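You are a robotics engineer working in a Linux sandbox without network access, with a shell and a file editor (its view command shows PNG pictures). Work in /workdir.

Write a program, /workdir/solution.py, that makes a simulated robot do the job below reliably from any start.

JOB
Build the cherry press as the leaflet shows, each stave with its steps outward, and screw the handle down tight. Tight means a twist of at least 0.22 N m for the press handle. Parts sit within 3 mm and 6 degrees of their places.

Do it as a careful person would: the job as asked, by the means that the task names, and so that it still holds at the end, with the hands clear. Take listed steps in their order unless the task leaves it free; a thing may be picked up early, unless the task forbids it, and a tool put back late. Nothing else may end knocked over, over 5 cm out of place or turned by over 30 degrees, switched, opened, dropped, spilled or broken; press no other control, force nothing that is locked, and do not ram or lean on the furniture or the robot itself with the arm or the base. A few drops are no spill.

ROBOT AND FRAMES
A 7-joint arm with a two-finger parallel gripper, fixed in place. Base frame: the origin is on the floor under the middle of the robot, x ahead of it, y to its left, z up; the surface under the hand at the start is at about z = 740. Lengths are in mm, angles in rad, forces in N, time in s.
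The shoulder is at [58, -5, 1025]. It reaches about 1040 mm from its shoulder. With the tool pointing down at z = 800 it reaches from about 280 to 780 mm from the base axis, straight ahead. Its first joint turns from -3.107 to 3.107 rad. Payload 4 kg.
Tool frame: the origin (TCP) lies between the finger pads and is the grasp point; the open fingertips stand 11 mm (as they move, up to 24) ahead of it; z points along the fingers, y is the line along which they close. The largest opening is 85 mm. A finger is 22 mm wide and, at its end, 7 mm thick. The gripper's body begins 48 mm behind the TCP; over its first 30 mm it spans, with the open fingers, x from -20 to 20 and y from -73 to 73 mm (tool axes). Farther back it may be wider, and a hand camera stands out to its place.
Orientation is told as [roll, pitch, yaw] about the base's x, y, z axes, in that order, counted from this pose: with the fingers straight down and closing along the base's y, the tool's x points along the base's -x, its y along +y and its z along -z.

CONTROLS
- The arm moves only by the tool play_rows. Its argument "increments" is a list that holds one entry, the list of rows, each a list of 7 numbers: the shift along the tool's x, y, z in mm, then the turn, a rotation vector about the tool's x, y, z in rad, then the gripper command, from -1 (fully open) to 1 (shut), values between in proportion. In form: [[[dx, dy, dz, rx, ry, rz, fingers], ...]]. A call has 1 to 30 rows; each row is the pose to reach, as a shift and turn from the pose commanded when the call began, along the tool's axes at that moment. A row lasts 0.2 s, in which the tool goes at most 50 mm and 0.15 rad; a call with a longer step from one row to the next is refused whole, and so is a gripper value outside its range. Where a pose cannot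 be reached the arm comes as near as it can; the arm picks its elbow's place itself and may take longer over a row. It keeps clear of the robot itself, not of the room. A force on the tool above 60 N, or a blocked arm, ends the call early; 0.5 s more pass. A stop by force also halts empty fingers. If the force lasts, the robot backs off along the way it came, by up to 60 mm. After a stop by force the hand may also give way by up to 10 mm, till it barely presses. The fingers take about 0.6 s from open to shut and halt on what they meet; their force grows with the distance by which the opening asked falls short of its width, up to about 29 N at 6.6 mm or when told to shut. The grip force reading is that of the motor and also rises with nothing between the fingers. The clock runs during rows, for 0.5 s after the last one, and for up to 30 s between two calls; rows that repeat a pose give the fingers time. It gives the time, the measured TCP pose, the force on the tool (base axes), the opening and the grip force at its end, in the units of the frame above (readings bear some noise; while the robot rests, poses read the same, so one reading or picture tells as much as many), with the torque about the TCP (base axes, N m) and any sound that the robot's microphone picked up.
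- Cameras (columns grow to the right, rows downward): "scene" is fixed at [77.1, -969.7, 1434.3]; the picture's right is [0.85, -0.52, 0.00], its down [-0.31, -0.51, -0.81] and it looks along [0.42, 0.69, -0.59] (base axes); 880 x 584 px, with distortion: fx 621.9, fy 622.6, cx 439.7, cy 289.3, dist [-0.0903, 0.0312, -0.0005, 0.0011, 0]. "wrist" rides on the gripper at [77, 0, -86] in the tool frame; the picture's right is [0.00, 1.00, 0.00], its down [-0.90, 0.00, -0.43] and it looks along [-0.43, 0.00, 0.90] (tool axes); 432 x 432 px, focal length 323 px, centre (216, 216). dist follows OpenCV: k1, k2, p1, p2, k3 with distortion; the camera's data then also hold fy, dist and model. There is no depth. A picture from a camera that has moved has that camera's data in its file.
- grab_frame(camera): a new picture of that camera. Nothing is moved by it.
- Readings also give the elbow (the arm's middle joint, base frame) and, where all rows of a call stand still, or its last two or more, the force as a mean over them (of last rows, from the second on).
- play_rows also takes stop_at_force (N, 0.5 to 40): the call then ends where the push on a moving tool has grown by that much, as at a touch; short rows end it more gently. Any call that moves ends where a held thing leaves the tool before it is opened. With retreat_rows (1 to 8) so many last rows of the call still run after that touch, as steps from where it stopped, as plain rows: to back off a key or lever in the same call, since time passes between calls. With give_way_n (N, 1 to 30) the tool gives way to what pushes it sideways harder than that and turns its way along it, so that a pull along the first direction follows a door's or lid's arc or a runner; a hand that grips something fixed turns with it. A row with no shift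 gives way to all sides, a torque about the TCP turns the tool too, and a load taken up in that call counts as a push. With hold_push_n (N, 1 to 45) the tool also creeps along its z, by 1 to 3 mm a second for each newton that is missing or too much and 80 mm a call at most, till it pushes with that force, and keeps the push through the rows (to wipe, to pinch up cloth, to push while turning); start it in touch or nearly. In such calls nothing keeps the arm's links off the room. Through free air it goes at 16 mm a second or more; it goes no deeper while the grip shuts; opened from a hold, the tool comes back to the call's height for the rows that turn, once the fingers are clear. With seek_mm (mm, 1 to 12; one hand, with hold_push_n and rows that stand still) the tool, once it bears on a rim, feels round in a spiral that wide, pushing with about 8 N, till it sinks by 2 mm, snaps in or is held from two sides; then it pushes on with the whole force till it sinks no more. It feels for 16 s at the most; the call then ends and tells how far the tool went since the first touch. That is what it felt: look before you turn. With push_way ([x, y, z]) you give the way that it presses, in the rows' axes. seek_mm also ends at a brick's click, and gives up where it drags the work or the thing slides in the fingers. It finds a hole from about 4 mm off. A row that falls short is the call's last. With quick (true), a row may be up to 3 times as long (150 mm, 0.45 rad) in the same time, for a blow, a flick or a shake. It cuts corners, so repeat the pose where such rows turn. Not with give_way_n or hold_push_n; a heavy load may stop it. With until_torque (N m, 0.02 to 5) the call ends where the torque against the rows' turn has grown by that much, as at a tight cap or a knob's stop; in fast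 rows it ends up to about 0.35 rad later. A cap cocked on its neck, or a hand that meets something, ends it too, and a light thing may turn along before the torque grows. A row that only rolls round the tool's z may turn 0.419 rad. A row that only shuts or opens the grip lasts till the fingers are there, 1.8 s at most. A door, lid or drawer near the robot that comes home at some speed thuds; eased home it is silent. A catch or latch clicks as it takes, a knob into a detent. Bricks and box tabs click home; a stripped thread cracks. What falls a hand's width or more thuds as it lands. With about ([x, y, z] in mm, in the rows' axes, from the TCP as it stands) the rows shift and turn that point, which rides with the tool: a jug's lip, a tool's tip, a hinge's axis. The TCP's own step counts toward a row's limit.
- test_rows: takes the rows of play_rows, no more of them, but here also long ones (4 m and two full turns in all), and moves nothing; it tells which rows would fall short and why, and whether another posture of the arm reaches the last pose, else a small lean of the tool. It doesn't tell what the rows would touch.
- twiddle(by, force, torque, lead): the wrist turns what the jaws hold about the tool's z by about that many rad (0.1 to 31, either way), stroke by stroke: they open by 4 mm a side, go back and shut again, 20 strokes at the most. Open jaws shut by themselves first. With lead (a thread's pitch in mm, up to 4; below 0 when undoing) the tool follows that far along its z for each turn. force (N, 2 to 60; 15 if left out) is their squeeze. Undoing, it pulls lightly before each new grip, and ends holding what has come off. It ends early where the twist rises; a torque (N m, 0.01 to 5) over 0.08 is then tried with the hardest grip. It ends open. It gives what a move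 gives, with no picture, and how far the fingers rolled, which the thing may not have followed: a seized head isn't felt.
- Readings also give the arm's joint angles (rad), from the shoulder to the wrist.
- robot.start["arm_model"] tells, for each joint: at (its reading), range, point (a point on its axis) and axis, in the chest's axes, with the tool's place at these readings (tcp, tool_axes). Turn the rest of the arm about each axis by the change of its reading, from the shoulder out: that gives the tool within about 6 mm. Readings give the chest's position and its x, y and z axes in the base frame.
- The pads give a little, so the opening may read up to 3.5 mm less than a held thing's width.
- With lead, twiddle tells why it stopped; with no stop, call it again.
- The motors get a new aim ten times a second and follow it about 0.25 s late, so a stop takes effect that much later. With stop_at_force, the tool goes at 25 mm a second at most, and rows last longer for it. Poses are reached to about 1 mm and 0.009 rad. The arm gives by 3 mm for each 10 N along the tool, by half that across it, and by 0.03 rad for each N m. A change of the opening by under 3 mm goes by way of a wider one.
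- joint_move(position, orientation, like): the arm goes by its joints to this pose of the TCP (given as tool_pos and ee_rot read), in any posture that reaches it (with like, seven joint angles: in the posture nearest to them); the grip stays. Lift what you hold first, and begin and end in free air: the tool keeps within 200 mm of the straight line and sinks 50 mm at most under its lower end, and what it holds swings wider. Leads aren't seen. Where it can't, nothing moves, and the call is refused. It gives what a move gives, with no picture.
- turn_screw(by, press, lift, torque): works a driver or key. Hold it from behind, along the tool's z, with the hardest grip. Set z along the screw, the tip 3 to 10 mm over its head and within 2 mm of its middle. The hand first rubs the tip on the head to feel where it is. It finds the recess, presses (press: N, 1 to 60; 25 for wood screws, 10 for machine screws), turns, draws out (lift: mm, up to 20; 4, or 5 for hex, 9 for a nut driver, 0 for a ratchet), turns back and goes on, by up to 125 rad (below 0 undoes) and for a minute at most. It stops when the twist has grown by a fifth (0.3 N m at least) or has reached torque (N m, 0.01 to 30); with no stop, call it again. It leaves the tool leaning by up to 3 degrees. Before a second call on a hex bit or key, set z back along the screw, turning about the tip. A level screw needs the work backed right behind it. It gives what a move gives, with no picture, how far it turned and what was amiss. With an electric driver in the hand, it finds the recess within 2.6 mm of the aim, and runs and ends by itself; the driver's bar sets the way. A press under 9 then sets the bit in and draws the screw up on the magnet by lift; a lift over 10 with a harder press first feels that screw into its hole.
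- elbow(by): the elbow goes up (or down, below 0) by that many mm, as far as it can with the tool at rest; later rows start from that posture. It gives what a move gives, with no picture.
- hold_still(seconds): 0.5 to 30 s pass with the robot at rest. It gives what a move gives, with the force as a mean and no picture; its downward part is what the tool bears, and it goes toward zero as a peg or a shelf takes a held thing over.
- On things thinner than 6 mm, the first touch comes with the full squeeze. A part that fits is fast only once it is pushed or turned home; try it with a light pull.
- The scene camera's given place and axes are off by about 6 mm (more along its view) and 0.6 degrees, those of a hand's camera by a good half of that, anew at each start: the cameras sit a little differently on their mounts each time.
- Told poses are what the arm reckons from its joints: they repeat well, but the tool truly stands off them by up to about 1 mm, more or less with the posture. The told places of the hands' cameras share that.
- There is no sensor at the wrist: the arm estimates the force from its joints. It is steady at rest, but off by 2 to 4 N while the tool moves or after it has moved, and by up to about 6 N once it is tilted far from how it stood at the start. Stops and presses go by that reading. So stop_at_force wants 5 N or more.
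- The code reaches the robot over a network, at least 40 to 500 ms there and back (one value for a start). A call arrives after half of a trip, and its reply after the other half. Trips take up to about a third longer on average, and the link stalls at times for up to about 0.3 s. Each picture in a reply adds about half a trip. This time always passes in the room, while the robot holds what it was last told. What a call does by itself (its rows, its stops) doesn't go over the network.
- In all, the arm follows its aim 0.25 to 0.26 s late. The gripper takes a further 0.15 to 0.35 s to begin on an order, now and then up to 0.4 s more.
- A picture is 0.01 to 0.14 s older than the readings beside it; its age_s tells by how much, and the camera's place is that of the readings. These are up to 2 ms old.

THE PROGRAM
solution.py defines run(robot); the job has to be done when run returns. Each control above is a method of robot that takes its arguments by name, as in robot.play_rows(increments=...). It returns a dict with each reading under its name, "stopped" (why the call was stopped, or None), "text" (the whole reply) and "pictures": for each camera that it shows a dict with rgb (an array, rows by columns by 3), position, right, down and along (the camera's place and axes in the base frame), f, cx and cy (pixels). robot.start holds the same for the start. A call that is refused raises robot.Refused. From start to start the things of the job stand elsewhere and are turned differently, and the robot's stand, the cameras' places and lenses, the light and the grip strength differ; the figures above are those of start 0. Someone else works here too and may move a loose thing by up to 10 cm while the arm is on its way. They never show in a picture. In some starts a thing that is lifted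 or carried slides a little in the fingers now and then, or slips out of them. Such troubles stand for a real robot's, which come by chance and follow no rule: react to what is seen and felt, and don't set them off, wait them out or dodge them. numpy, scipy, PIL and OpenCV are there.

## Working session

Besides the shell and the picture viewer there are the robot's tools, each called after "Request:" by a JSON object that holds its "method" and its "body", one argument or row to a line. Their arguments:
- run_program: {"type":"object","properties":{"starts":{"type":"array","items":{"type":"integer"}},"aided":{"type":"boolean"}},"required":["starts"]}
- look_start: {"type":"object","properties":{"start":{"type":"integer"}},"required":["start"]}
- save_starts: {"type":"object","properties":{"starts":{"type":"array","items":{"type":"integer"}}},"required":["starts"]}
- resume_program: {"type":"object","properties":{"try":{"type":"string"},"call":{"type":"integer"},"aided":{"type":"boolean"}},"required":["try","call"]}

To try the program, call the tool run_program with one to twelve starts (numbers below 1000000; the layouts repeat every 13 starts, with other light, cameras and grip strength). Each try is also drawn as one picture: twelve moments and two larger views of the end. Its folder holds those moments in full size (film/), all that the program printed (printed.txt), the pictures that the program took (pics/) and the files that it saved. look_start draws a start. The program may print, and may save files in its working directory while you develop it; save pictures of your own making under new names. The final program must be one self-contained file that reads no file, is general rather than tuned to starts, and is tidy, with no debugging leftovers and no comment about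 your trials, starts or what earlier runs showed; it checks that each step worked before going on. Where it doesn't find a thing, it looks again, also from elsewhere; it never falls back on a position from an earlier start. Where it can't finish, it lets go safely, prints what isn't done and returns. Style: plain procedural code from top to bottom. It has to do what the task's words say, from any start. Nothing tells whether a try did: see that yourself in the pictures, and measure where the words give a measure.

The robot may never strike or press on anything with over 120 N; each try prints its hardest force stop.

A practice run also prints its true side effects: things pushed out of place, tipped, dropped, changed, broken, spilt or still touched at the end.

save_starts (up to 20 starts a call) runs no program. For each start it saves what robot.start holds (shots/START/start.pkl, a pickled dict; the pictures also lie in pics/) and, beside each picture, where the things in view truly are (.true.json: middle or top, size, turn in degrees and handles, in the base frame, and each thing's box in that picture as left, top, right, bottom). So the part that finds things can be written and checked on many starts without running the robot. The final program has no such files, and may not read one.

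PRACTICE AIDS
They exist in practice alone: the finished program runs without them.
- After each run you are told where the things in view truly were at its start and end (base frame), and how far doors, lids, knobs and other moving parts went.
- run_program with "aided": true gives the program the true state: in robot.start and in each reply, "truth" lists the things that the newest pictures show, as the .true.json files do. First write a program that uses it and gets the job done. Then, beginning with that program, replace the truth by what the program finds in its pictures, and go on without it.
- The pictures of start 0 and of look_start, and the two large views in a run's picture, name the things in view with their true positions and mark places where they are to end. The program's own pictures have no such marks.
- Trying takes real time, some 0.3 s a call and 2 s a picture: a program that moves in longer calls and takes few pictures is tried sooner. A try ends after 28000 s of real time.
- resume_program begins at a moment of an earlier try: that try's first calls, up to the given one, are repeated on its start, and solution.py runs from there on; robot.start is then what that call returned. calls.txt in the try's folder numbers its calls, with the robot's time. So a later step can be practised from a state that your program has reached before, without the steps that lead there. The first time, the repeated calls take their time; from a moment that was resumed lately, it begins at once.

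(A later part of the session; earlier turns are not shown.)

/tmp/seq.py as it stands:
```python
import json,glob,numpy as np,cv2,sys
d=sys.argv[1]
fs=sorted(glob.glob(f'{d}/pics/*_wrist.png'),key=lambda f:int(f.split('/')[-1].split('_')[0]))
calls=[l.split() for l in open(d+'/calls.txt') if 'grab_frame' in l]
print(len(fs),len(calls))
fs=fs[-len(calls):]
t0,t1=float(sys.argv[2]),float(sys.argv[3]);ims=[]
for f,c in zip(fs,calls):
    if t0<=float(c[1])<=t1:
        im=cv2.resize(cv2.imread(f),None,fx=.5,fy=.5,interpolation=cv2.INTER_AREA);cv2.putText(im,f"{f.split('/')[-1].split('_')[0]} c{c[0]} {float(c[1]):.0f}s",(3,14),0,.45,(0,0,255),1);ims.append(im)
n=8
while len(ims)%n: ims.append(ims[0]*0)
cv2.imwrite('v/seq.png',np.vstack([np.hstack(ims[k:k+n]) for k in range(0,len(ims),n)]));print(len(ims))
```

View /workdir/v/seq.png

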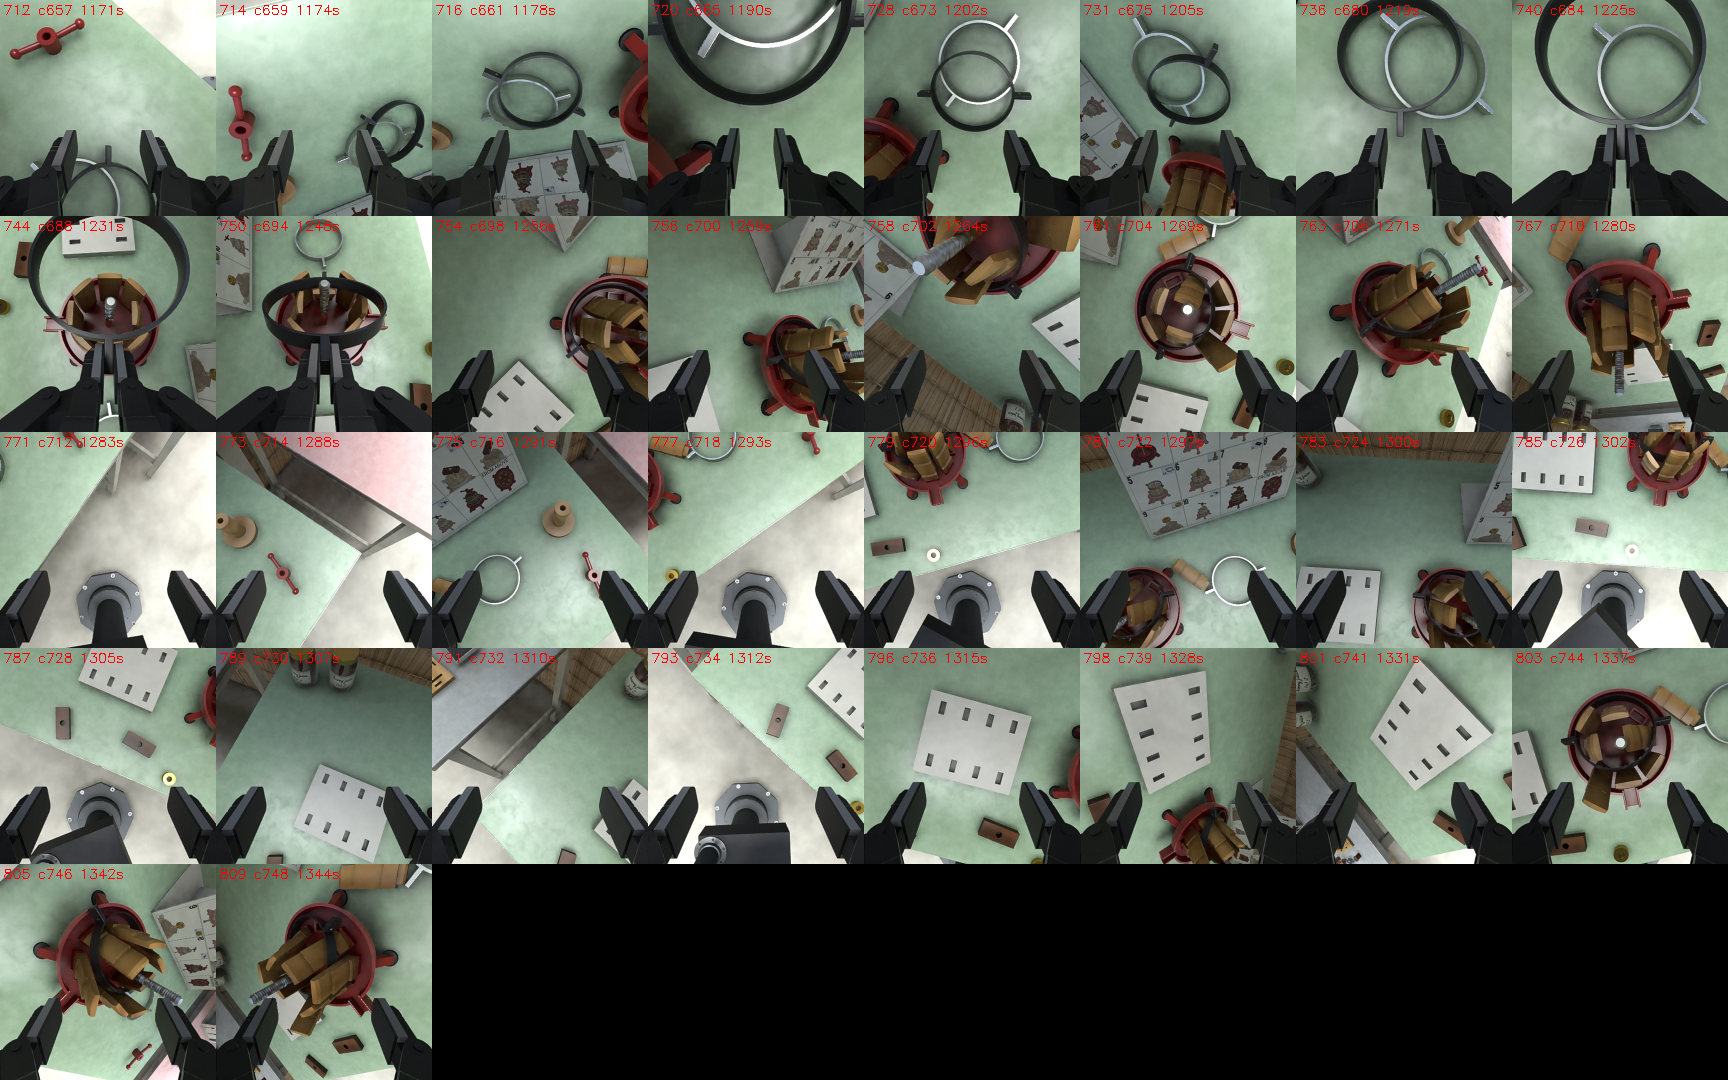

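```bash
cd /workdir; cat src/70_grasps.py
```

```text
# ---------------------------------------------------------------- choosing grasps

LEANS = (-60, -50, -40, -32, -25, -20, -10, 0, 10, 20, 25, 32, 40, 50, 60)
MOVE, DEAD_END = 2.5, 20.0  # the costs of one more move, and of a stop from which no way leads on


def grip(name, axes, width, face, spots):
    """A way to hold a part: the pads close along y of these axes on a face (x0, x1, z0, z1), best at some spots."""
    x, z = np.meshgrid(np.arange(face[0] + 0.5, face[1]), np.arange(face[2] + 0.5, face[3]))
    spread = [np.linspace(a + 3, b - 3, int((b - a) / 17) + 2) if b - a > 20 else [(a + b) / 2]
              for a, b in (face[:2], face[2:])]
    return dict(name=name, axes=axes, width=width, spots=spots, anywhere=list(itertools.product(*spread)),
                face=np.c_[x.ravel(), 0 * x.ravel(), z.ravel()], flat=min(x.shape) > 4,
                full=min(face[1] - face[0], 12) * min(face[3] - face[2], 14))


@functools.cache
def grips_of(kind):
    radial = [turn(z=angle * DEG) for angle in range(0, 180, 15)]
    if kind == "stave":
        return [grip("width", turn(z=PI / 2), 34, (0, 11.5, 11, 100), [(6, 66), (6, 54), (6, 42), (6, 26), (5, 84)]),
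                grip("top", shift(y=5), 10, (-14, 14, 76, 103), [(0, 95), (-3, 95), (3, 95)]),
                grip("middle", shift(y=7), 14, (-14, 14, 31, 76), [(0, 62), (0, 50)])]
    if kind.endswith("hoop"):
        r = 66.5 if kind == "wide hoop" else 62.5
        return ([grip("lug", turn(z=angle), 6.8, (r, r + 24, 0, 16), [(r + 14, 8), (r + 16.5, 8), (r + 19, 8)])
                 for angle in (0, PI)]
                + [grip("wall", turn(z=angle * DEG) @ shift(y=r - 2), 4.5, (-6, 6, 0, 16), [(0, 8)])
                   for angle in range(0, 360, 30)])
    if kind == "plunger":
        return [grip("stem", axes, 38, (-2, 2, 20, 100), [(0, 91), (0, 94.5), (0, 60)]) for axes in radial]
    if kind == "block":
        return [grip("width", UPRIGHT, 36, (-42, 42, 0, 16), [(0, 8), (-20, 8), (20, 8), (-33, 8), (33, 8)]),
                grip("faces", shift(z=8) @ ON_SIDE, 16, (-42, 42, -18, 18), [(0, 0), (-25, 0), (25, 0)])]
    if kind == "collar":
        return ([grip("rim", axes, 34, (-2, 2, 0, 12), [(0, 6)]) for axes in radial]
                + [grip("faces", shift(z=6) @ ON_SIDE, 12, (-14, 14, -14, 14), [(0, 0)])])
    bar = [shift(z=24.3) @ turn(x=angle * DEG) for angle in range(0, 180, 15)]
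    return ([grip("hub", UPRIGHT, 30, (-2, 2, 0, 32), [(0, 17)])]
            + [grip("askew", turn(z=angle * DEG), 30, (-2, 2, 0, 32), [(0, 17)]) for angle in (-22.5, 22.5)]
            + [grip("bar", axes, 9.6, (-47, 47, -2, 2), [(-31, 0), (31, 0)]) for axes in bar])


def grasps_of(item, awkward=False):
    """The ways in which the arm could reach a part's grips over the bare table, with a cost for each.

    The awkward ones hold it anywhere on a face, with just the fingertips if need be.
    """
    grasps, floor = [], lowest(item["model"], item["pose"])
    floor += 2 if floor < 4 else 3.2
    for way in grips_of(item["kind"]):
        axes = item["pose"] @ way["axes"]
        across, tip, face = axes[:3, 1], fingertip(way["width"]), apply(axes, way["face"])
        if abs(across[2]) > 0.72:
            continue
        down = unit(across * across[2] - [0, 0, 1])
        spots = [(x, z, 8, 0.25 * rank) for rank, (x, z) in enumerate(way["spots"])]
        if awkward:
            spots = [(x, z, depth, 2) for x, z in way["anywhere"] for depth in (7, 1)]
        for side, (x, z, depth, cost), lean in itertools.product((1, -1), spots, LEANS):
            T = frame(np.cross(side * across, down), side * across, down, apply(axes, (x, 0, z)))
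            T = T @ turn(y=lean * DEG) @ shift(z=depth - tip)
            T = shift(*down * max(0, floor - hand_height(T, way["width"])) / down[2]) @ T
            q = joints_for(T)
            if q is None:
                continue
            local = apply(inverse(T), face)
            bearing = np.sum((np.abs(local[:, 0]) < 11) & (local[:, 2] < tip) & (local[:, 2] > tip - 37)) / way["full"]
            if bearing > 0.3:
                cost += 3 * max(0, 0.9 - bearing) + strain(q) + (lean / 60) ** 4 + 2 * abs(across[2])
                misses = [difference(T, P) for P in item.get("missed", [])]
                cost += 6 * sum(gap < 10 and angle < 0.3 for gap, angle in misses)
                grasps.append(dict(way=way, tool=T, posture=q, hold=inverse(T) @ item["pose"], cost=cost))
    return sorted(grasps, key=lambda grasp: grasp["cost"])


def leniency():
    """Margins are 1 mm less once a part is held, so that a slight change of its hold does not upset the plan."""
    return 1.0 if S["held"] else 0.0


def way_out(T, opening, cloud, room):
    """A clear shift by which the open hand can leave a pose, and come to it."""
    up, back, inward = np.array([0, 0, 1.0]), -T[:3, 2], np.r_[unit((S["shoulder"] - T[:3, 3])[:2]), 0]
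    for far, way in itertools.product((45, 32), (up + back, back, up, up + back + inward, up + inward)):
        poses = [shift(*unit(way) * step) @ T for step in np.linspace(far + 4, 8, 5)]
        if all(joints_for(P, 0.05 + 0.03 * leniency()) is not None and hand_gap(P, opening, cloud, 5) >= room
               for P in poses):
            return far * unit(way)
    return None


def hand_fits(T, width, cloud, own, widest):
    """An opening and a way out that keep the hand clear of everything around a grip, or None."""
    less = leniency()
    if (hand_gap(T, width + 2, own, 5) < -0.7 - less or arm_gap(joints_for(T, 0.1), cloud) < 10 - 4 * less
            or hand_gap(T, width, cloud, 5) < 1.5 - less):
        return None
    for spare, room in ((widest, 3), (min(widest, 13), 2.5), (8, 1.5), (5.5, 0.8 - less)):
        if hand_gap(T, width + spare, cloud, 5) >= room:
            way = way_out(T, width + spare, np.vstack([cloud, own]), min(room, 1.5))
            if way is not None:
                return dict(opening=width + spare, way=way, cost=0 if room > 2 else 3 / max(room, 0.8))
    return None


def lift_path(item, T, cloud):
    """Shifts that take a part up from where it lies, first drawing it out from under the pan if need be."""
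    away = np.r_[unit((middle_of(item) - S["pan"]["pose"][:3, 3])[:2]), 0]
    inward = np.r_[unit((S["shoulder"] - T[:3, 3])[:2]), 0]
    up, touch = np.array([0, 0, 1.0]), min(0, gap_to(item["model"], item["pose"], cloud, 5) - 1)
    paths = [[45 * up], [20 * up, 45 * up + 15 * inward]]
    paths += [[h * up, h * up + far * way, 50 * up + far * way]
              for far in (25, 50, 85, 125) for h in (21, 5) for way in (away, unit(-T[:3, 2] * (1, 1, 0)))]
    for path in paths:
        steps = np.vstack([np.linspace(a, b, int(length(b - a) / 12) + 2)[1:] for a, b in zip([0 * up] + path, path)])
        if all(joints_for(shift(*d) @ T) is not None and hand_gap(shift(*d) @ T, 30, cloud, 5) > 0
               and gap_to(item["model"], shift(*d) @ item["pose"], cloud, 5) > min(touch, -2.5 if d[2] < 22 else 0)
               for d in steps):
            return path
    return None


def check_grasp(item, grasp, cloud):
    """Tells whether a grasp can be made among the other things without pinching any of them, and notes how."""
    if "lift" not in grasp:
        T, width = grasp["tool"], grasp["way"]["width"]
        beside = np.abs(apply(inverse(T), cloud)) - (11, width / 2 + 3, fingertip(width))
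        spare = length(np.maximum(beside, 0)).min(initial=99)
        entry = spare > 1.5 and hand_fits(T, width, cloud, apply(item["pose"], skin_of(item["kind"])), 20)
        grasp["lift"] = entry and lift_path(item, T, cloud)
        if entry:
            grasp["entry"] = dict(entry, cost=entry["cost"] + 0.4 * max(0, 9 - spare))
    return bool(grasp["lift"])


def usable(item, grasps, cloud, most):
    """The first of some grasps that can be made, so many at the most."""
    near = around(cloud, middle_of(item))
    return list(itertools.islice((grasp for grasp in grasps if check_grasp(item, grasp, near)), most))


def goal(seat, drop, rule, fixture, onward=()):
    """A place for a part, in a fixture's axes: it is let down into it by drop; rule prices the ways of holding it.

    From a place that is only a stop on the way, the part has to go on to one of the onward goals.
    """
    target = dict(seat=seat, pose=fixture["pose"] @ seat if fixture else seat, drop=drop, rule=rule, fixture=fixture)
    return dict(target, onward=onward) if onward else dict(target, later=0)


def onward_cost(kind, target, cloud):
    """What it takes to go on from a stop."""
    if "later" not in target and "tips into" in target:
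        target["later"] = 1.5 + onward_cost(kind, target["tips into"], cloud)
    if "later" not in target:
        item = thing(kind, target["pose"])
        plan = plan_move(item, grasps_of(item), target["onward"], cloud)
        target["later"] = min(plan["cost"] + MOVE if plan else 99, DEAD_END + 4 * tilt_of(target["pose"]))
    return target["later"]


def around(cloud, point):
    """The points that the hand or forearm might touch while it works at a place."""
    return cloud[(np.abs(cloud[:, :2] - point[:2]).max(1) < 170 + 2 * (cloud[:, 2] - TABLE))]


def delivery_cost(way, hold, target, start):
    """The cost of bringing a part that is held like this from a posture to a goal, or None if out of reach."""
    lean = np.arccos(min(1, max(-1, -hold[2, :3] @ target["pose"][2, :3])))
    cost = target["rule"](way, hold, lean) if lean < 78 * DEG else None
    if cost is None:
        return None
    T = target["pose"] @ inverse(hold)
    low = joints_for(T, 0.03 * leniency()) if target["fixture"] or hand_height(T, way["width"]) > -1 else None
    high = None if low is None else joints_for(shift(z=target["drop"] + 25) @ T, 0.03 * leniency())
    if way["name"] == "hub" and target["fixture"] and high is not None:
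        cost += max(0, 1 - low[5])  # the wrist needs room to turn
    return None if high is None else cost + strain(low) + strain(high) + 0.15 * length(low - start)


def check_delivery(kind, way, hold, target, cloud):
    """How the hand gets away again after bringing a part to a goal, or None where it has no room."""
    T = target["pose"] @ inverse(hold)
    if "near" not in target:
        target["near"] = around(cloud, target["pose"][:3, 3])
    for z in np.arange(8, target["drop"] + 25, 12):
        if hand_gap(shift(z=z) @ T, way["width"], target["near"], 5) < 1.5 - leniency():
            return None
    leave = hand_fits(T, way["width"], target["near"], apply(target["pose"], skin_of(kind)), 14)
    if leave and target["fixture"] is S["pan"]:
        load = way["width"], model_of(kind), hold
        if free_air(shift(z=target["drop"] + 25) @ T, target["near"], load=load) is None:
            return None
    return leave and dict(leave, cost=leave["cost"] + onward_cost(kind, target, cloud))


def plan_move(item, grasps, goals, cloud, limit=99.0):
    """The cheapest grasp and goal that take a part from where it is to one of the goals in one go."""
    near, pairs = around(cloud, middle_of(item)), []
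    for grasp, target in itertools.product(grasps, goals):
        cost = delivery_cost(grasp["way"], grasp["hold"], target, grasp["posture"])
        if cost is not None:
            pairs.append((grasp["cost"] + cost, grasp, target))
    best, checks, hope = dict(cost=limit), 0, 0
    for cost, grasp, target in sorted(pairs, key=lambda pair: pair[0]):
        if cost + hope >= best["cost"] or checks > 200:
            break
        if check_grasp(item, grasp, near) and cost + grasp["entry"]["cost"] + target.get("later", 0) < best["cost"]:
            checks += 1
            leave = check_delivery(item["kind"], grasp["way"], grasp["hold"], target, cloud)
            if leave and cost + grasp["entry"]["cost"] + leave["cost"] < best["cost"]:
                best = dict(cost=cost + grasp["entry"]["cost"] + leave["cost"], grasp=grasp, goal=target, goals=goals)
                least = 2 * MOVE + 2.5 if item["kind"] == "stave" and not target["fixture"] else MOVE + 0.5
                hope = min(target["later"], least + 0.05 * checks)
    return best if "grasp" in best else None


# ---------------------------------------------------------------- where the parts belong

STAVE_FOOT = 51.0  # height of a seated stave's tip over the table
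THREAD_START, HANDLE_FOOT = 203.5, 194.0  # heights of the handle's underside before and after screwing
LEAD = 1.5 / (2 * PI)  # of the spindle, mm a radian
TWIST = 0.55  # N m; above the 0.22 asked for by more than the reading's noise


def rule_for_rack(way, hold, lean):
    """Best held with the hand half way over and the tenon in the camera's sight."""
    return (max(0, lean - 45 * DEG) / (22 * DEG)) ** 2 + (1.5 if hold[0, 2] > 0 else 0)


def rule_for_table(way, hold, lean):
    return (lean / (55 * DEG)) ** 4


def rule_for_socket(way, hold, lean):
    """By the top, with the hand leaning aside from the spindle."""
    if way["name"] != "top" or lean > 42 * DEG:
        return None
    return ((lean - 26 * DEG) / (12 * DEG)) ** 2 + (1.5 if hold[0, 2] > 0 else 0)


def rule_for_hoop(way, hold, lean):
    """By a lug, with the hand leaning outward and the camera over the hoop."""
    if way["name"] != "lug" or hold[0, 3] < 0 or hold[0, 2] < 0 or lean > 55 * DEG:
        return None
    return ((lean - 38 * DEG) / (15 * DEG)) ** 2


def rule_for_plunger(way, hold, lean):
    """With the hand leaning aside, because the spindle comes far out of the stem."""
    return ((lean - 26 * DEG) / (12 * DEG)) ** 2 if lean < 45 * DEG else None


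def rule_for_spindle(way, hold, lean):
    return (lean / (25 * DEG)) ** 2 if lean < 42 * DEG else None


def rule_for_handle(way, hold, lean):
    return 0.0 if way["name"] == "hub" and lean < 5 * DEG else None


def rack_goals(cloud):
    """The rack's free slots. From some a stave can go to the pan at once, from others only to a better slot."""
    rack, sockets, goals = S["rack"], press_goals("stave"), []
    above = apply(inverse(rack["pose"]), cloud[cloud[:, 2] > TABLE + 20])[:, :2]
    for (x, y), angle in itertools.product(RACK_SLOTS, (0, PI)):
        if not np.any(np.all(np.abs(above - (x, y)) < (22, 15), 1)):
            goals.append(goal(shift(x, y, 7) @ turn(z=angle) @ shift(y=-9), 11, rule_for_rack, rack, sockets))
    good = [target for target in goals if onward_cost("stave", target, cloud) < DEAD_END]
    poor = [target for target in goals if target["later"] >= DEAD_END]
    return good + [goal(target["seat"], 11, rule_for_rack, rack, good or sockets) for target in poor]


def goals_at(place, item, onward):
    """The ways to lay a part down at a place.

    One that has fallen over is righted from rest to rest. It may be set on an edge, from which it tips by itself.
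    """
    kind, fallen, goals = item["kind"], has_fallen(item), []
    rests = RESTS.get(kind, [UPRIGHT])[:None if fallen or kind == "stave" else 1]
    for k, rest in enumerate(rests):
        later = onward + goals if fallen else onward
        for yaw in np.arange(0, 360, 30) * DEG:
            goals.append(goal(laid(kind, rest, place, yaw), 0, rule_for_table, None, later))
            if fallen and k + 1 < len(rests):
                on_edge = rest @ turn(*0.38 * unit(np.cross(rests[k + 1][2, :3], rest[2, :3])))
                stop = goal(laid(kind, on_edge, place, yaw), 0, rule_for_table, None, later)
                goals.append(stop | {"tips into": goals[-1]})
    return goals


def table_goals(item, cloud, onward):
    """Free places well within reach at which a part can be laid down."""
    grid = grid_over(S["table middle"], S["table half"], 15).reshape(-1, 3)
    room = np.minimum(cKDTree(cloud[:, :2]).query(grid[:, :2])[0], inside_table(grid) - 25) - item["model"]["radius"]
    reach = length(grid[:, :2] - S["shoulder"][:2])
    cost = ((reach - 560) / 130) ** 2 - np.minimum(room, 60) / 40 + length(grid - middle_of(item)) / 350
    cost += 99 * (room < 10)
    goals = []
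    for _ in range(4):
        place = grid[cost.argmin()]
        if cost.min() > 50:
            break
        goals += goals_at(place, item, onward)
        cost[length(grid - place) < 80] = 99
    return goals


def plan_for(item):
    """The next move for a loose part: into the press, else into the rack, else to a better place on the table.

    The awkward grasps are tried only where the others lead nowhere.
    """
    cloud, best, stave = cloud_without(item), None, item["kind"] == "stave"
    for awkward in (False, True):
        grasps, goals = grasps_of(item, awkward), press_goals(item["kind"])
        if not usable(item, grasps, cloud, 1):
            continue
        plan = plan_move(item, grasps, goals, cloud)
        if plan is None and stave:
            goals = rack_goals(cloud)
            plan = plan_move(item, grasps, goals, cloud, DEAD_END)
        best = plan or best
        if best is None or best["cost"] > (3 if stave else 2) * MOVE + 0.5:
            fallen = has_fallen(item)
            grasps, stops = usable(item, grasps, cloud, 300 if fallen else 40), table_goals(item, cloud, goals)
            higher = [stop for stop in stops if fallen and tilt_of(stop["pose"]) < tilt_of(item["pose"]) - 0.7]
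            plan = plan_move(item, grasps, higher, cloud, best["cost"] if best else DEAD_END)
            best = plan or plan_move(item, grasps, stops, cloud, best["cost"] if best else 99) or best
        if best and best["cost"] < DEAD_END:
            break
    return best


def press_goals(kind):
    """Where the next part of a kind belongs, by the leaflet."""
    pan, done = S["pan"], [item["seat"] for item in built() if item["kind"] == kind]
    if kind == "stave":
        seats = [turn(z=k * PI / 4) @ shift(0, BASKET, STAVE_FOOT) for k in range(0, 8, 2 if len(done) < 4 else 1)]
        return [goal(seat, 11, rule_for_socket, pan) for seat in seats
                if all(difference(seat, other)[0] > 15 for other in done)]
    if kind.endswith("hoop"):
        step = 31 if kind == "wide hoop" else 76
        return [goal(shift(z=STAVE_FOOT + step) @ turn(z=angle), 107 - step, rule_for_hoop, pan) for angle in (0, PI)]
    height = {"plunger": 50, "block": 150 + 16 * len(done), "collar": 182, "handle": THREAD_START}[kind]
    angles = (90 * len(done), 90 * len(done) + 180) if kind == "block" else range(0, 360, 30)
    rule = {"plunger": rule_for_plunger, "handle": rule_for_handle}.get(kind, rule_for_spindle)
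    return [goal(shift(z=height) @ turn(z=angle * DEG), SPINDLE_TOP - height, rule, pan) for angle in angles]
```

```bash
cd /workdir; cat src/80_skills.py
```

```text
# ---------------------------------------------------------------- handling parts

# Heights over its place at which a part is checked on its way down; a hoop would tilt in the fingers unfelt.
STOPS = {"wide hoop": [37, 0.5], "narrow hoop": [20, 0.5], "handle": [-1.5]}


def report(*words):
    pass


def creep(corners, force):
    """Moves slowly through (pose, mm a row) corners, or till the push has grown by that force."""
    poses = [S["aim"]]
    for T, step in corners:
        gap, angle = difference(poses[-1], T)
        poses += between(poses[-1], T, int(max(gap / step, angle / 0.05)) + 1)
    return play(poses[1:], stop_at_force=force)


def refit(item, view, firmness):
    """A copy of a thing, fitted to one more view."""
    others = things_without(item) + ([S["held"]] if S["held"] and S["held"] is not item else [])
    fresh = thing(item["kind"], item["pose"])
    fit([fresh], [view], (7, 4, 2.5, 2), firmness, others)
    return judge(fresh, [view], others)


def squared_up(hold):
    """The nearest hold that has the gripped faces flat on both pads."""
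    across = (hold @ S["way"]["axes"])[:3, 1]
    if S["way"]["flat"]:
        hold = about((0, 0, 15), turn(*np.cross(across * np.sign(across[1]), [0, 1, 0]))) @ hold
    return shift(y=-(hold @ S["way"]["axes"])[1, 3]) @ hold


def still_held():
    if S["held"] and S["opening"] < max(1.5, 0.45 * S["way"]["width"]):
        print(f"The {S['held']['kind']} slipped out of the fingers.")
        S["held"] = None
    return S["held"] is not None


def fit_hold(view, moves, slide, swing, twist=0.004):
    """The best fit of the held part from guesses that move it in the fingers, in axes with z downhill on the pads.

    It may slide downhill, swing on the pads and twist between them by so much.
    """
    item, view, tool, fits = S["held"], view | {"in shadow": True}, view["pose"], []
    pads = shift(z=fingertip(S["opening"]) - 6) @ turn(y=np.arctan2(-tool[2, 0], -tool[2, 2]))
    aside = 0.5 + slide * min(1, length(tool[2, :3] - S["first up"]) + 3 * twist)
    twist = twist if S["way"]["flat"] else max(twist, swing)
    for move in moves:
        item["pose"] = tool @ pads @ move @ inverse(pads) @ S["as gripped"]
        pivot = (tool @ pads)[:3, 3] - middle_of(item)
        firmness = leeway((aside, 0.3 + 10 * twist, slide), (twist, swing, twist), tool @ pads, pivot)
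        fits.append(refit(item, view, firmness))
    return max(fits, key=lambda each: each["merit"])


def check_hold():
    """Finds how the held part sits in the fingers. Gives the view, or None if the part is gone.

    One picture tells little about depth, so a slide or a swing counts only where it fits clearly better.
    """
    if not still_held():
        return None
    item, view = S["held"], snapshot()
    slides = [shift(z=far) for far in (4, 10, 17, 25, -5)] + [shift(x=6), shift(x=-6)]
    swings = [shift(z=far) @ turn(y=angle) for far in (0, 7) for angle in (0, 0.12, -0.12, 0.3, -0.3)]
    twists = [shift(z=far) @ turn(*angle * axis) for far in (4, 16) for angle in (0.25, -0.25) for axis in np.eye(3)]
    best = firm = fit_hold(view, [np.eye(4)], 0.5, 0.008)
    for moves, freedom, tried_below, margin in ((slides[:1], (6, 0.008), 1, 0.025), (swings[:1], (0.7, 0.2), 1, 0.05),
                                                (slides[1:], (6, 0.008), 0.7, 0.08), (swings[1:], (3, 0.2), 0.6, 0.15),
                                                (twists, (6, 0.3, 0.3), 0.5, 0.15)):
        if best["edges"] < tried_below:
            other = fit_hold(view, moves, *freedom)
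            if (other["edges"] > max(0.45, best["edges"] + margin)
                    and other["merit"] > max(20, best["merit"] + 220 * margin)):
                report("slid", freedom, best["edges"], other["edges"], best["merit"], other["merit"])
                best = other
    report("hold", best["edges"], apply(inverse(view["pose"]), middle_of(best)) - apply(S["in hand"], item["model"]["middle"]), rotation_vector(inverse(view["pose"]) @ best["pose"] @ inverse(S["in hand"])) / DEG, S["opening"])
    item.update(best, unsure=best["edges"] < 0.4 and support(best, [view], S["things"])[1] > 60)
    S["in hand"] = inverse(view["pose"]) @ best["pose"]
    if best is not firm:
        S["as gripped"] = S["in hand"]
    return view


def pick(item, grasp):
    """Takes up a part, unless it is no longer where it was. Tells whether it is held."""
    T, way, width = grasp["tool"], grasp["entry"]["way"], grasp["way"]["width"]
    back_out(grasp["entry"]["opening"])
    if not travel(shift(*way) @ T):
        item.setdefault("missed", []).append(T)
        return False
    fresh = refit(item, snapshot(), leeway((2, 2, 0.05), (1e-3, 1e-3, 0.03)))
    offset = middle_of(fresh) - middle_of(item)
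    report("pregrasp", fresh["edges"], fresh["colour"], offset)
    if fresh["edges"] < 0.42 or length(offset) > 4:
        return False
    T = shift(*offset) @ T
    if creep([(shift(*8 * unit(way)) @ T, 5), (T, 3)], 8):
        set_fingers(0)
        if width - 4.5 < S["opening"] < width + 2.5 and S["opening"] > 1.5:
            forget(item)
            S.update({"held": item, "way": grasp["way"], "first up": T[2, :3], "found again": []})
            S["in hand"] = S["as gripped"] = squared_up(inverse(S["tool"]) @ T @ grasp["hold"])
            play(paced([T] + [shift(*step) @ T for step in grasp["lift"]], 0.3))
            return check_hold() is not None
        report("bad grip", S["opening"], width)
        set_fingers(max(grasp["entry"]["opening"], S["opening"] + 6))
    item.setdefault("missed", []).append(T)
    glide(shift(*way) @ T, 0.5)
    return False


def plan_delivery(goals):
    """The best of some goals for the part as it is held now, and the hand's way out from there."""
    cloud, here = cloud_without(), posture_now()
    costs = [delivery_cost(S["way"], S["in hand"], target, here) for target in goals]
    options = [(cost + target.get("later", 3), cost, target) for cost, target in zip(costs, goals) if cost is not None]
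    best = 99, None, None
    for outlook, cost, target in sorted(options, key=lambda option: option[0]):
        leave = outlook < best[0] and check_delivery(S["held"]["kind"], S["way"], S["in hand"], target, cloud)
        if leave and cost + leave["cost"] < best[0]:
            best = cost + leave["cost"], target, leave
    return best[1:]


def let_go(leave):
    item = S["held"]
    play([S["tool"]])
    item["pose"] = S["tool"] @ S["in hand"]
    set_fingers(leave["opening"])
    S["things"].append(item)
    S["held"] = None
    glide(shift(*leave["way"]) @ S["aim"], 0.4)


def sight_goal(target, view):
    """A goal's pose as this view shows it, which makes up for the arm's own error; None if its fixture has moved."""
    fixture = target["fixture"]
    if fixture is None:
        return target["pose"]
    seen = refit(fixture, view, leeway((0.8, 0.8, 1.5), (0.003, 0.003, 0.01)))
    pose = seen["pose"] @ target["seat"]
    report("fixture", seen["edges"], pose[:3, 3] - target["pose"][:3, 3], rotation_vector(pose @ inverse(target["pose"])) / DEG)
    if seen["edges"] < (0.55 if fixture is S["pan"] else 0.7) or length((pose - target["pose"])[:2, 3]) > 3:
        return None if support(fixture, [view], S["things"])[1] > 80 else target["pose"]
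    return pose


def hover_over(target):
    """Brings the held part over a goal, looking at both before going in close. Gives the goal's pose as seen there."""
    hold = S["in hand"]
    T = shift(z=target["drop"] + 25) @ target["pose"] @ inverse(hold)
    outside = free_air(T, cloud_without())
    if outside is None or not travel(outside):
        return None
    for stop in [T] if outside is T else [outside, T]:
        view = (stop is outside or glide(T, 0.45)) and check_hold()
        gap, angle = difference(inverse(hold), inverse(S["in hand"]))
        if not view or gap > 4 or angle > 3 * DEG or S["held"]["unsure"] and target["fixture"]:
            return None
        pose = sight_goal(target, view)
        if pose is None and relocate(target["fixture"]):
            return None
    return target["pose"] if pose is None else pose


def let_down(pose, drop):
    """Lets the held part down into a pose. Tells whether it is seen to be there."""
    item = S["held"]
    if not item["unsure"]:
        glide(shift(z=drop + 6) @ pose @ inverse(S["in hand"]), 0.4)
    for height in STOPS.get(item["kind"], [-5]) if drop else [-25 if item["unsure"] else -4]:
        T = pose @ inverse(S["in hand"])
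        corners = [(shift(z=drop - 5) @ T, 2.5), (shift(z=height + 8) @ T, 5)] if drop > max(0, height + 19) else []
        creep(corners + [(shift(z=height) @ T, 2.5)], 9)
        report("down", height, S["tool"][:3, 3] - T[:3, 3], S["reply"]["force"], S["reply"]["moment"])
        if check_hold() is None:
            return False
        above = (apply(item["pose"], item["model"]["hull"]) - apply(pose, item["model"]["hull"]))[:, 2].max()
        if above > max(height, 0) + {"handle": 2.5, "stave": 6.5}.get(item["kind"], 4) and (drop or not item["unsure"]):
            report("high", above)
            return False
        drop = height
    return True


def deliver(goals):
    """Brings the held part to the best of some goals, still holding it. Gives that goal and the way out, or None."""
    offsets = [(0, 0), (0, 0), (2, 0), (-2, 0), (0, 1.5), (0, -1.5)]  # along the camera's sight and across it
    for _ in range(9):
        if not offsets or not still_held():
            break
        goals = [dict(target, pose=target["fixture"]["pose"] @ target["seat"]) if target["fixture"] else target
                 for target in goals if not (target["fixture"] and S["held"]["unsure"])]
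        target, leave = plan_delivery(goals)
        if target is None:
            break
        before = S["aim"]
        pose = hover_over(target)
        if pose is not None:
            above, offset = S["tool"][2, 3], turn(z=heading(S["tool"][:, 1]) - PI / 2)[:3, :2] @ offsets.pop(0)
            if let_down(shift(*offset) @ pose, target["drop"]):
                return target, leave
            glide(shift(z=max(5, above - S["tool"][2, 3])) @ S["tool"], 0.3)
            if target["fixture"] and len(offsets) == 5 and still_held():
                relocate(target["fixture"])
        if S["aim"] is before or pose is not None and not target["fixture"]:
            goals = [other for other in goals if other is not target]
    return None, None


# ---------------------------------------------------------------- screwing the handle down

def twist_now():
    return S["reply"]["moment"][2] - np.median(S["idle twists"])


def turn_handle(handle):
    """One stroke with the gripped handle. Tells whether the twist has risen to tight."""
    axis, angle = S["pan"]["pose"][:3, 3], np.clip(joints_now()[5] + 2, 1.2, 4.5)
    step = 0.13 if handle["pose"][2, 3] > TABLE + HANDLE_FOOT + 3 else 0.07
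    angles = np.linspace(0, angle, int(angle / step) + 2)[1:]
    free = play([shift(z=-a * LEAD) @ about(axis, turn(z=-a)) @ S["aim"] for a in angles], until_torque=0.5)
    report("turn", free, S["tool"][:3, 3] - axis, S["reply"]["force"], twist_now(), S["opening"])
    for _ in range(0 if free and twist_now() < 0.4 else 16):
        play([about(axis, turn(z=-0.035)) @ S["aim"]] * 3)
        report("twist", twist_now(), S["opening"])
        if twist_now() > TWIST:
            return True
    return False


def handle_grip(handle):
    """The tool pose that holds the handle on the spindle by its hub, with the wrist turned back."""
    T = shift(*S["pan"]["pose"][:2, 3], handle["pose"][2, 3] + 33) @ turn(z=heading(handle["pose"][:, 0])) @ DOWN
    q = joints_for(T, 0.02)
    return T if q is not None and q[5] > -0.16 else T @ turn(z=PI)


def sight_handle(handle):
    """Brings the open hand over the handle on the spindle, and finds its turn and height. Tells whether it is there."""
    T = shift(z=34) @ handle_grip(handle)
    if difference(T, S["aim"])[0] < 10:
        angle = (-rotation_vector(inverse(S["aim"]) @ T)[2] + 1) % (2 * PI) - 1
        play([S["aim"] @ turn(z=-a) for a in np.linspace(0, angle, int(abs(angle) / 0.36) + 2)])
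    elif not (back_out(52) and travel(T)):
        return False
    S["idle twists"].append(S["reply"]["moment"][2])
    view, firmness = snapshot(), leeway((0.5, 0.5, 3), (1e-3, 1e-3, 0.2))
    seen = refit(handle, view, firmness)
    if seen["edges"] < GOOD["handle"]:
        guesses = [handle["pose"] @ turn(z=angle * DEG) for angle in range(0, 180, 9)]
        seen = best_fit("handle", guesses, [view], things_without(handle), firmness)
    report("handle", seen, seen["pose"][:3, 3] - S["pan"]["pose"][:3, 3], difference(seen["pose"], handle["pose"])[1] / DEG)
    handle.update(seen, seat=inverse(S["pan"]["pose"]) @ seen["pose"])
    return seen["edges"] > 0.45


def screw_down(handle):
    """Turns the handle on the spindle by half turns till it is seen to be down and felt to be tight."""
    S["idle twists"], felt = [S["reply"]["moment"][2]], False
    for _ in range(22):
        if S["held"]:
            felt = turn_handle(handle)
            let_go(dict(opening=52, way=(0, 0, 34)))
        if not sight_handle(handle):
            handle.pop("seat", None)
            return False
        if felt and handle["pose"][2, 3] < TABLE + HANDLE_FOOT + 2.5:
            return True
        T = handle_grip(handle)
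        if creep([(shift(z=26) @ T, 5), (T, 5)], 10):
            set_fingers(0)
            forget(handle)
            S.update({"held": handle, "in hand": inverse(T) @ handle["pose"]})
        else:
            glide(shift(z=34) @ T, 0.5)
    if S["held"]:
        let_go(dict(opening=52, way=(0, 0, 34)))
    return False
```

```bash
cd /workdir; python3 - <<'E'
import cv2,numpy as np,json,glob
d='runs/029_start194/pics/'
fs=sorted(glob.glob(d+'*.png'),key=lambda f:int(f.split('/')[-1].split('_')[0]))
print([f.split('/')[-1] for f in fs if 695<int(f.split('/')[-1].split('_')[0])<760])
ims=[]
for n in (716,720,728,736,740,744,750,754):
    ims.append(cv2.imread(d+f'{n}_wrist.png')); j=json.load(open(d+f'{n}_wrist.json')); print(n,j.get('position'),j.get('along'))
cv2.imwrite('v/a.png',np.vstack([np.hstack(ims[:4]),np.hstack(ims[4:])]))
E
```

```text
['698_wrist.png', '701_wrist.png', '703_wrist.png', '705_wrist.png', '712_wrist.png', '714_wrist.png', '716_wrist.png', '720_wrist.png', '728_wrist.png', '731_wrist.png', '736_wrist.png', '740_wrist.png', '744_wrist.png', '750_wrist.png', '754_wrist.png', '756_wrist.png', '758_wrist.png']
716 [536.2, 157.2, 962.7] [0.6062, 0.3461, -0.716]
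720 [679.4, 243.1, 896.5] [-0.4294, -0.0105, -0.903]
728 [736.5, 206.9, 1016.2] [-0.2856, 0.1224, -0.9505]
736 [658.5, 158.2, 931.0] [0.1646, 0.1153, -0.9796]
740 [661.9, 171.8, 932.8] [0.1642, 0.1105, -0.9802]
744 [590.0, 362.1, 1108.6] [-0.0953, 0.1227, -0.9878]
750 [500.8, 468.5, 1106.3] [0.1714, -0.1946, -0.9658]
754 [590.1, 532.3, 1095.8] [-0.076, 0.0043, -0.9971]
```

View /workdir/v/a.png

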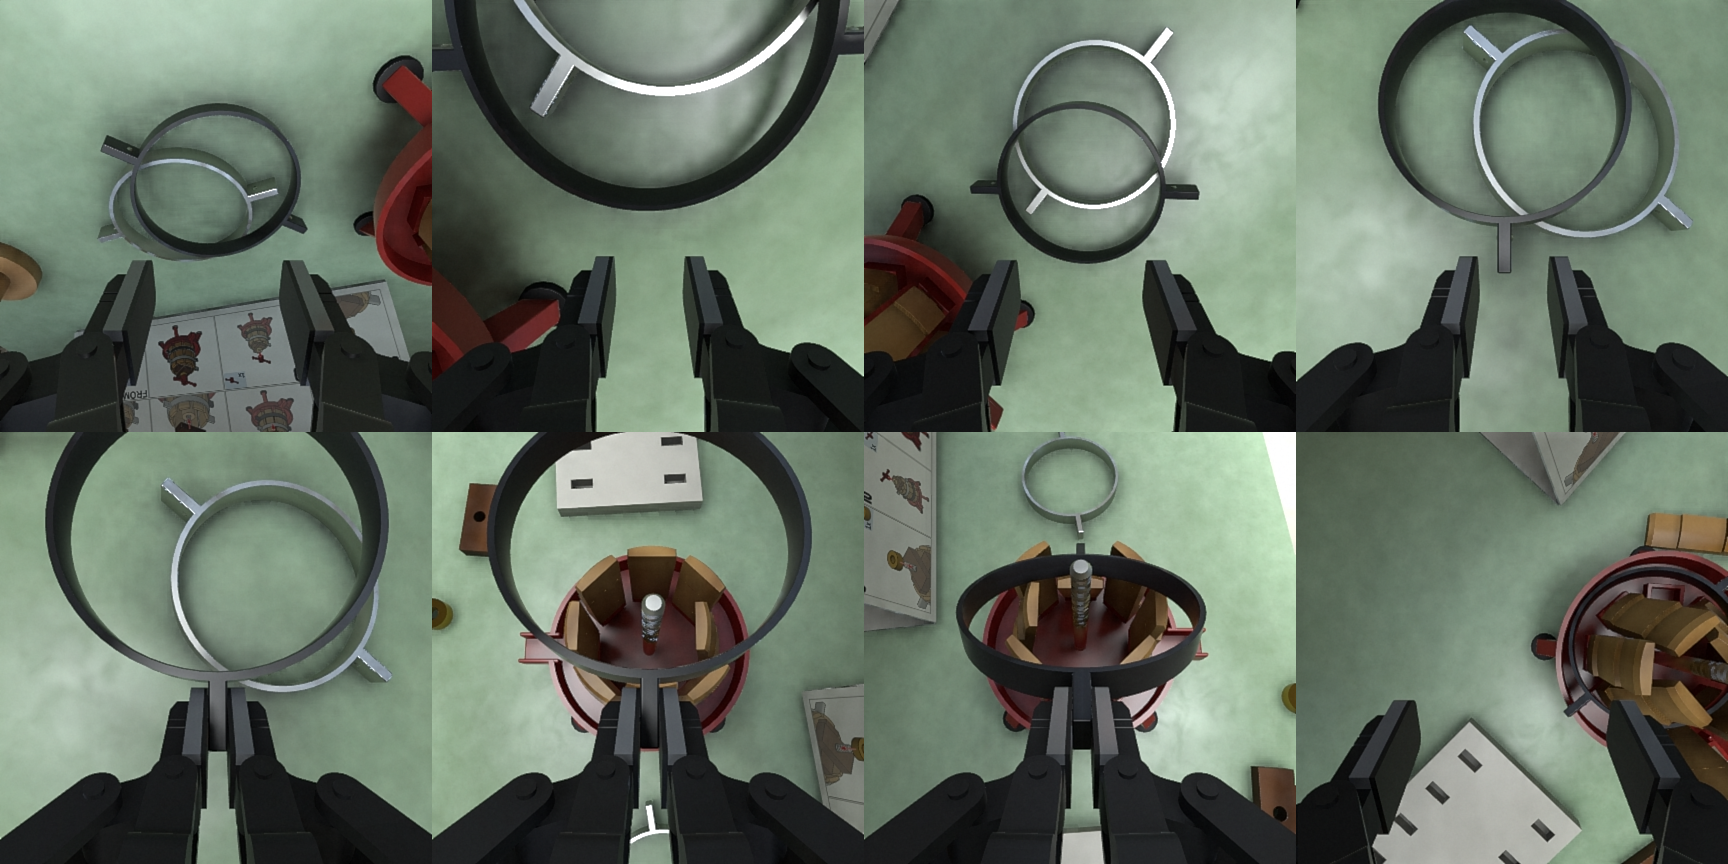

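```bash
cd /workdir; sed -n 625,657p runs/029_start194/calls.txt | tr '\n' ';'; python3 /tmp/seq.py runs/029_start194 1090 1175
```

```text
625 1113.1 s grab_frame;626 1114.6 s play_rows;627 1118.2 s play_rows;628 1118.2 s grab_frame;629 1121.1 s play_rows;630 1121.2 s grab_frame;631 1123.9 s play_rows;632 1125.7 s play_rows;633 1128.6 s joint_move;634 1128.7 s grab_frame;635 1131.5 s play_rows;636 1135.9 s joint_move;637 1136.0 s grab_frame;638 1138.0 s play_rows;639 1143.6 s joint_move;640 1143.7 s grab_frame;641 1148.7 s joint_move;642 1149.6 s play_rows;643 1149.7 s grab_frame;644 1153.6 s joint_move;645 1155.7 s play_rows;646 1155.8 s grab_frame;647 1157.8 s play_rows;648 1157.8 s grab_frame;649 1161.8 s play_rows;650 1161.9 s grab_frame;651 1163.5 s play_rows;652 1164.9 s play_rows;653 1166.4 s play_rows;654 1167.5 s play_rows;655 1169.0 s play_rows;656 1170.7 s play_rows;657 1170.8 s grab_frame;252 255
16
```

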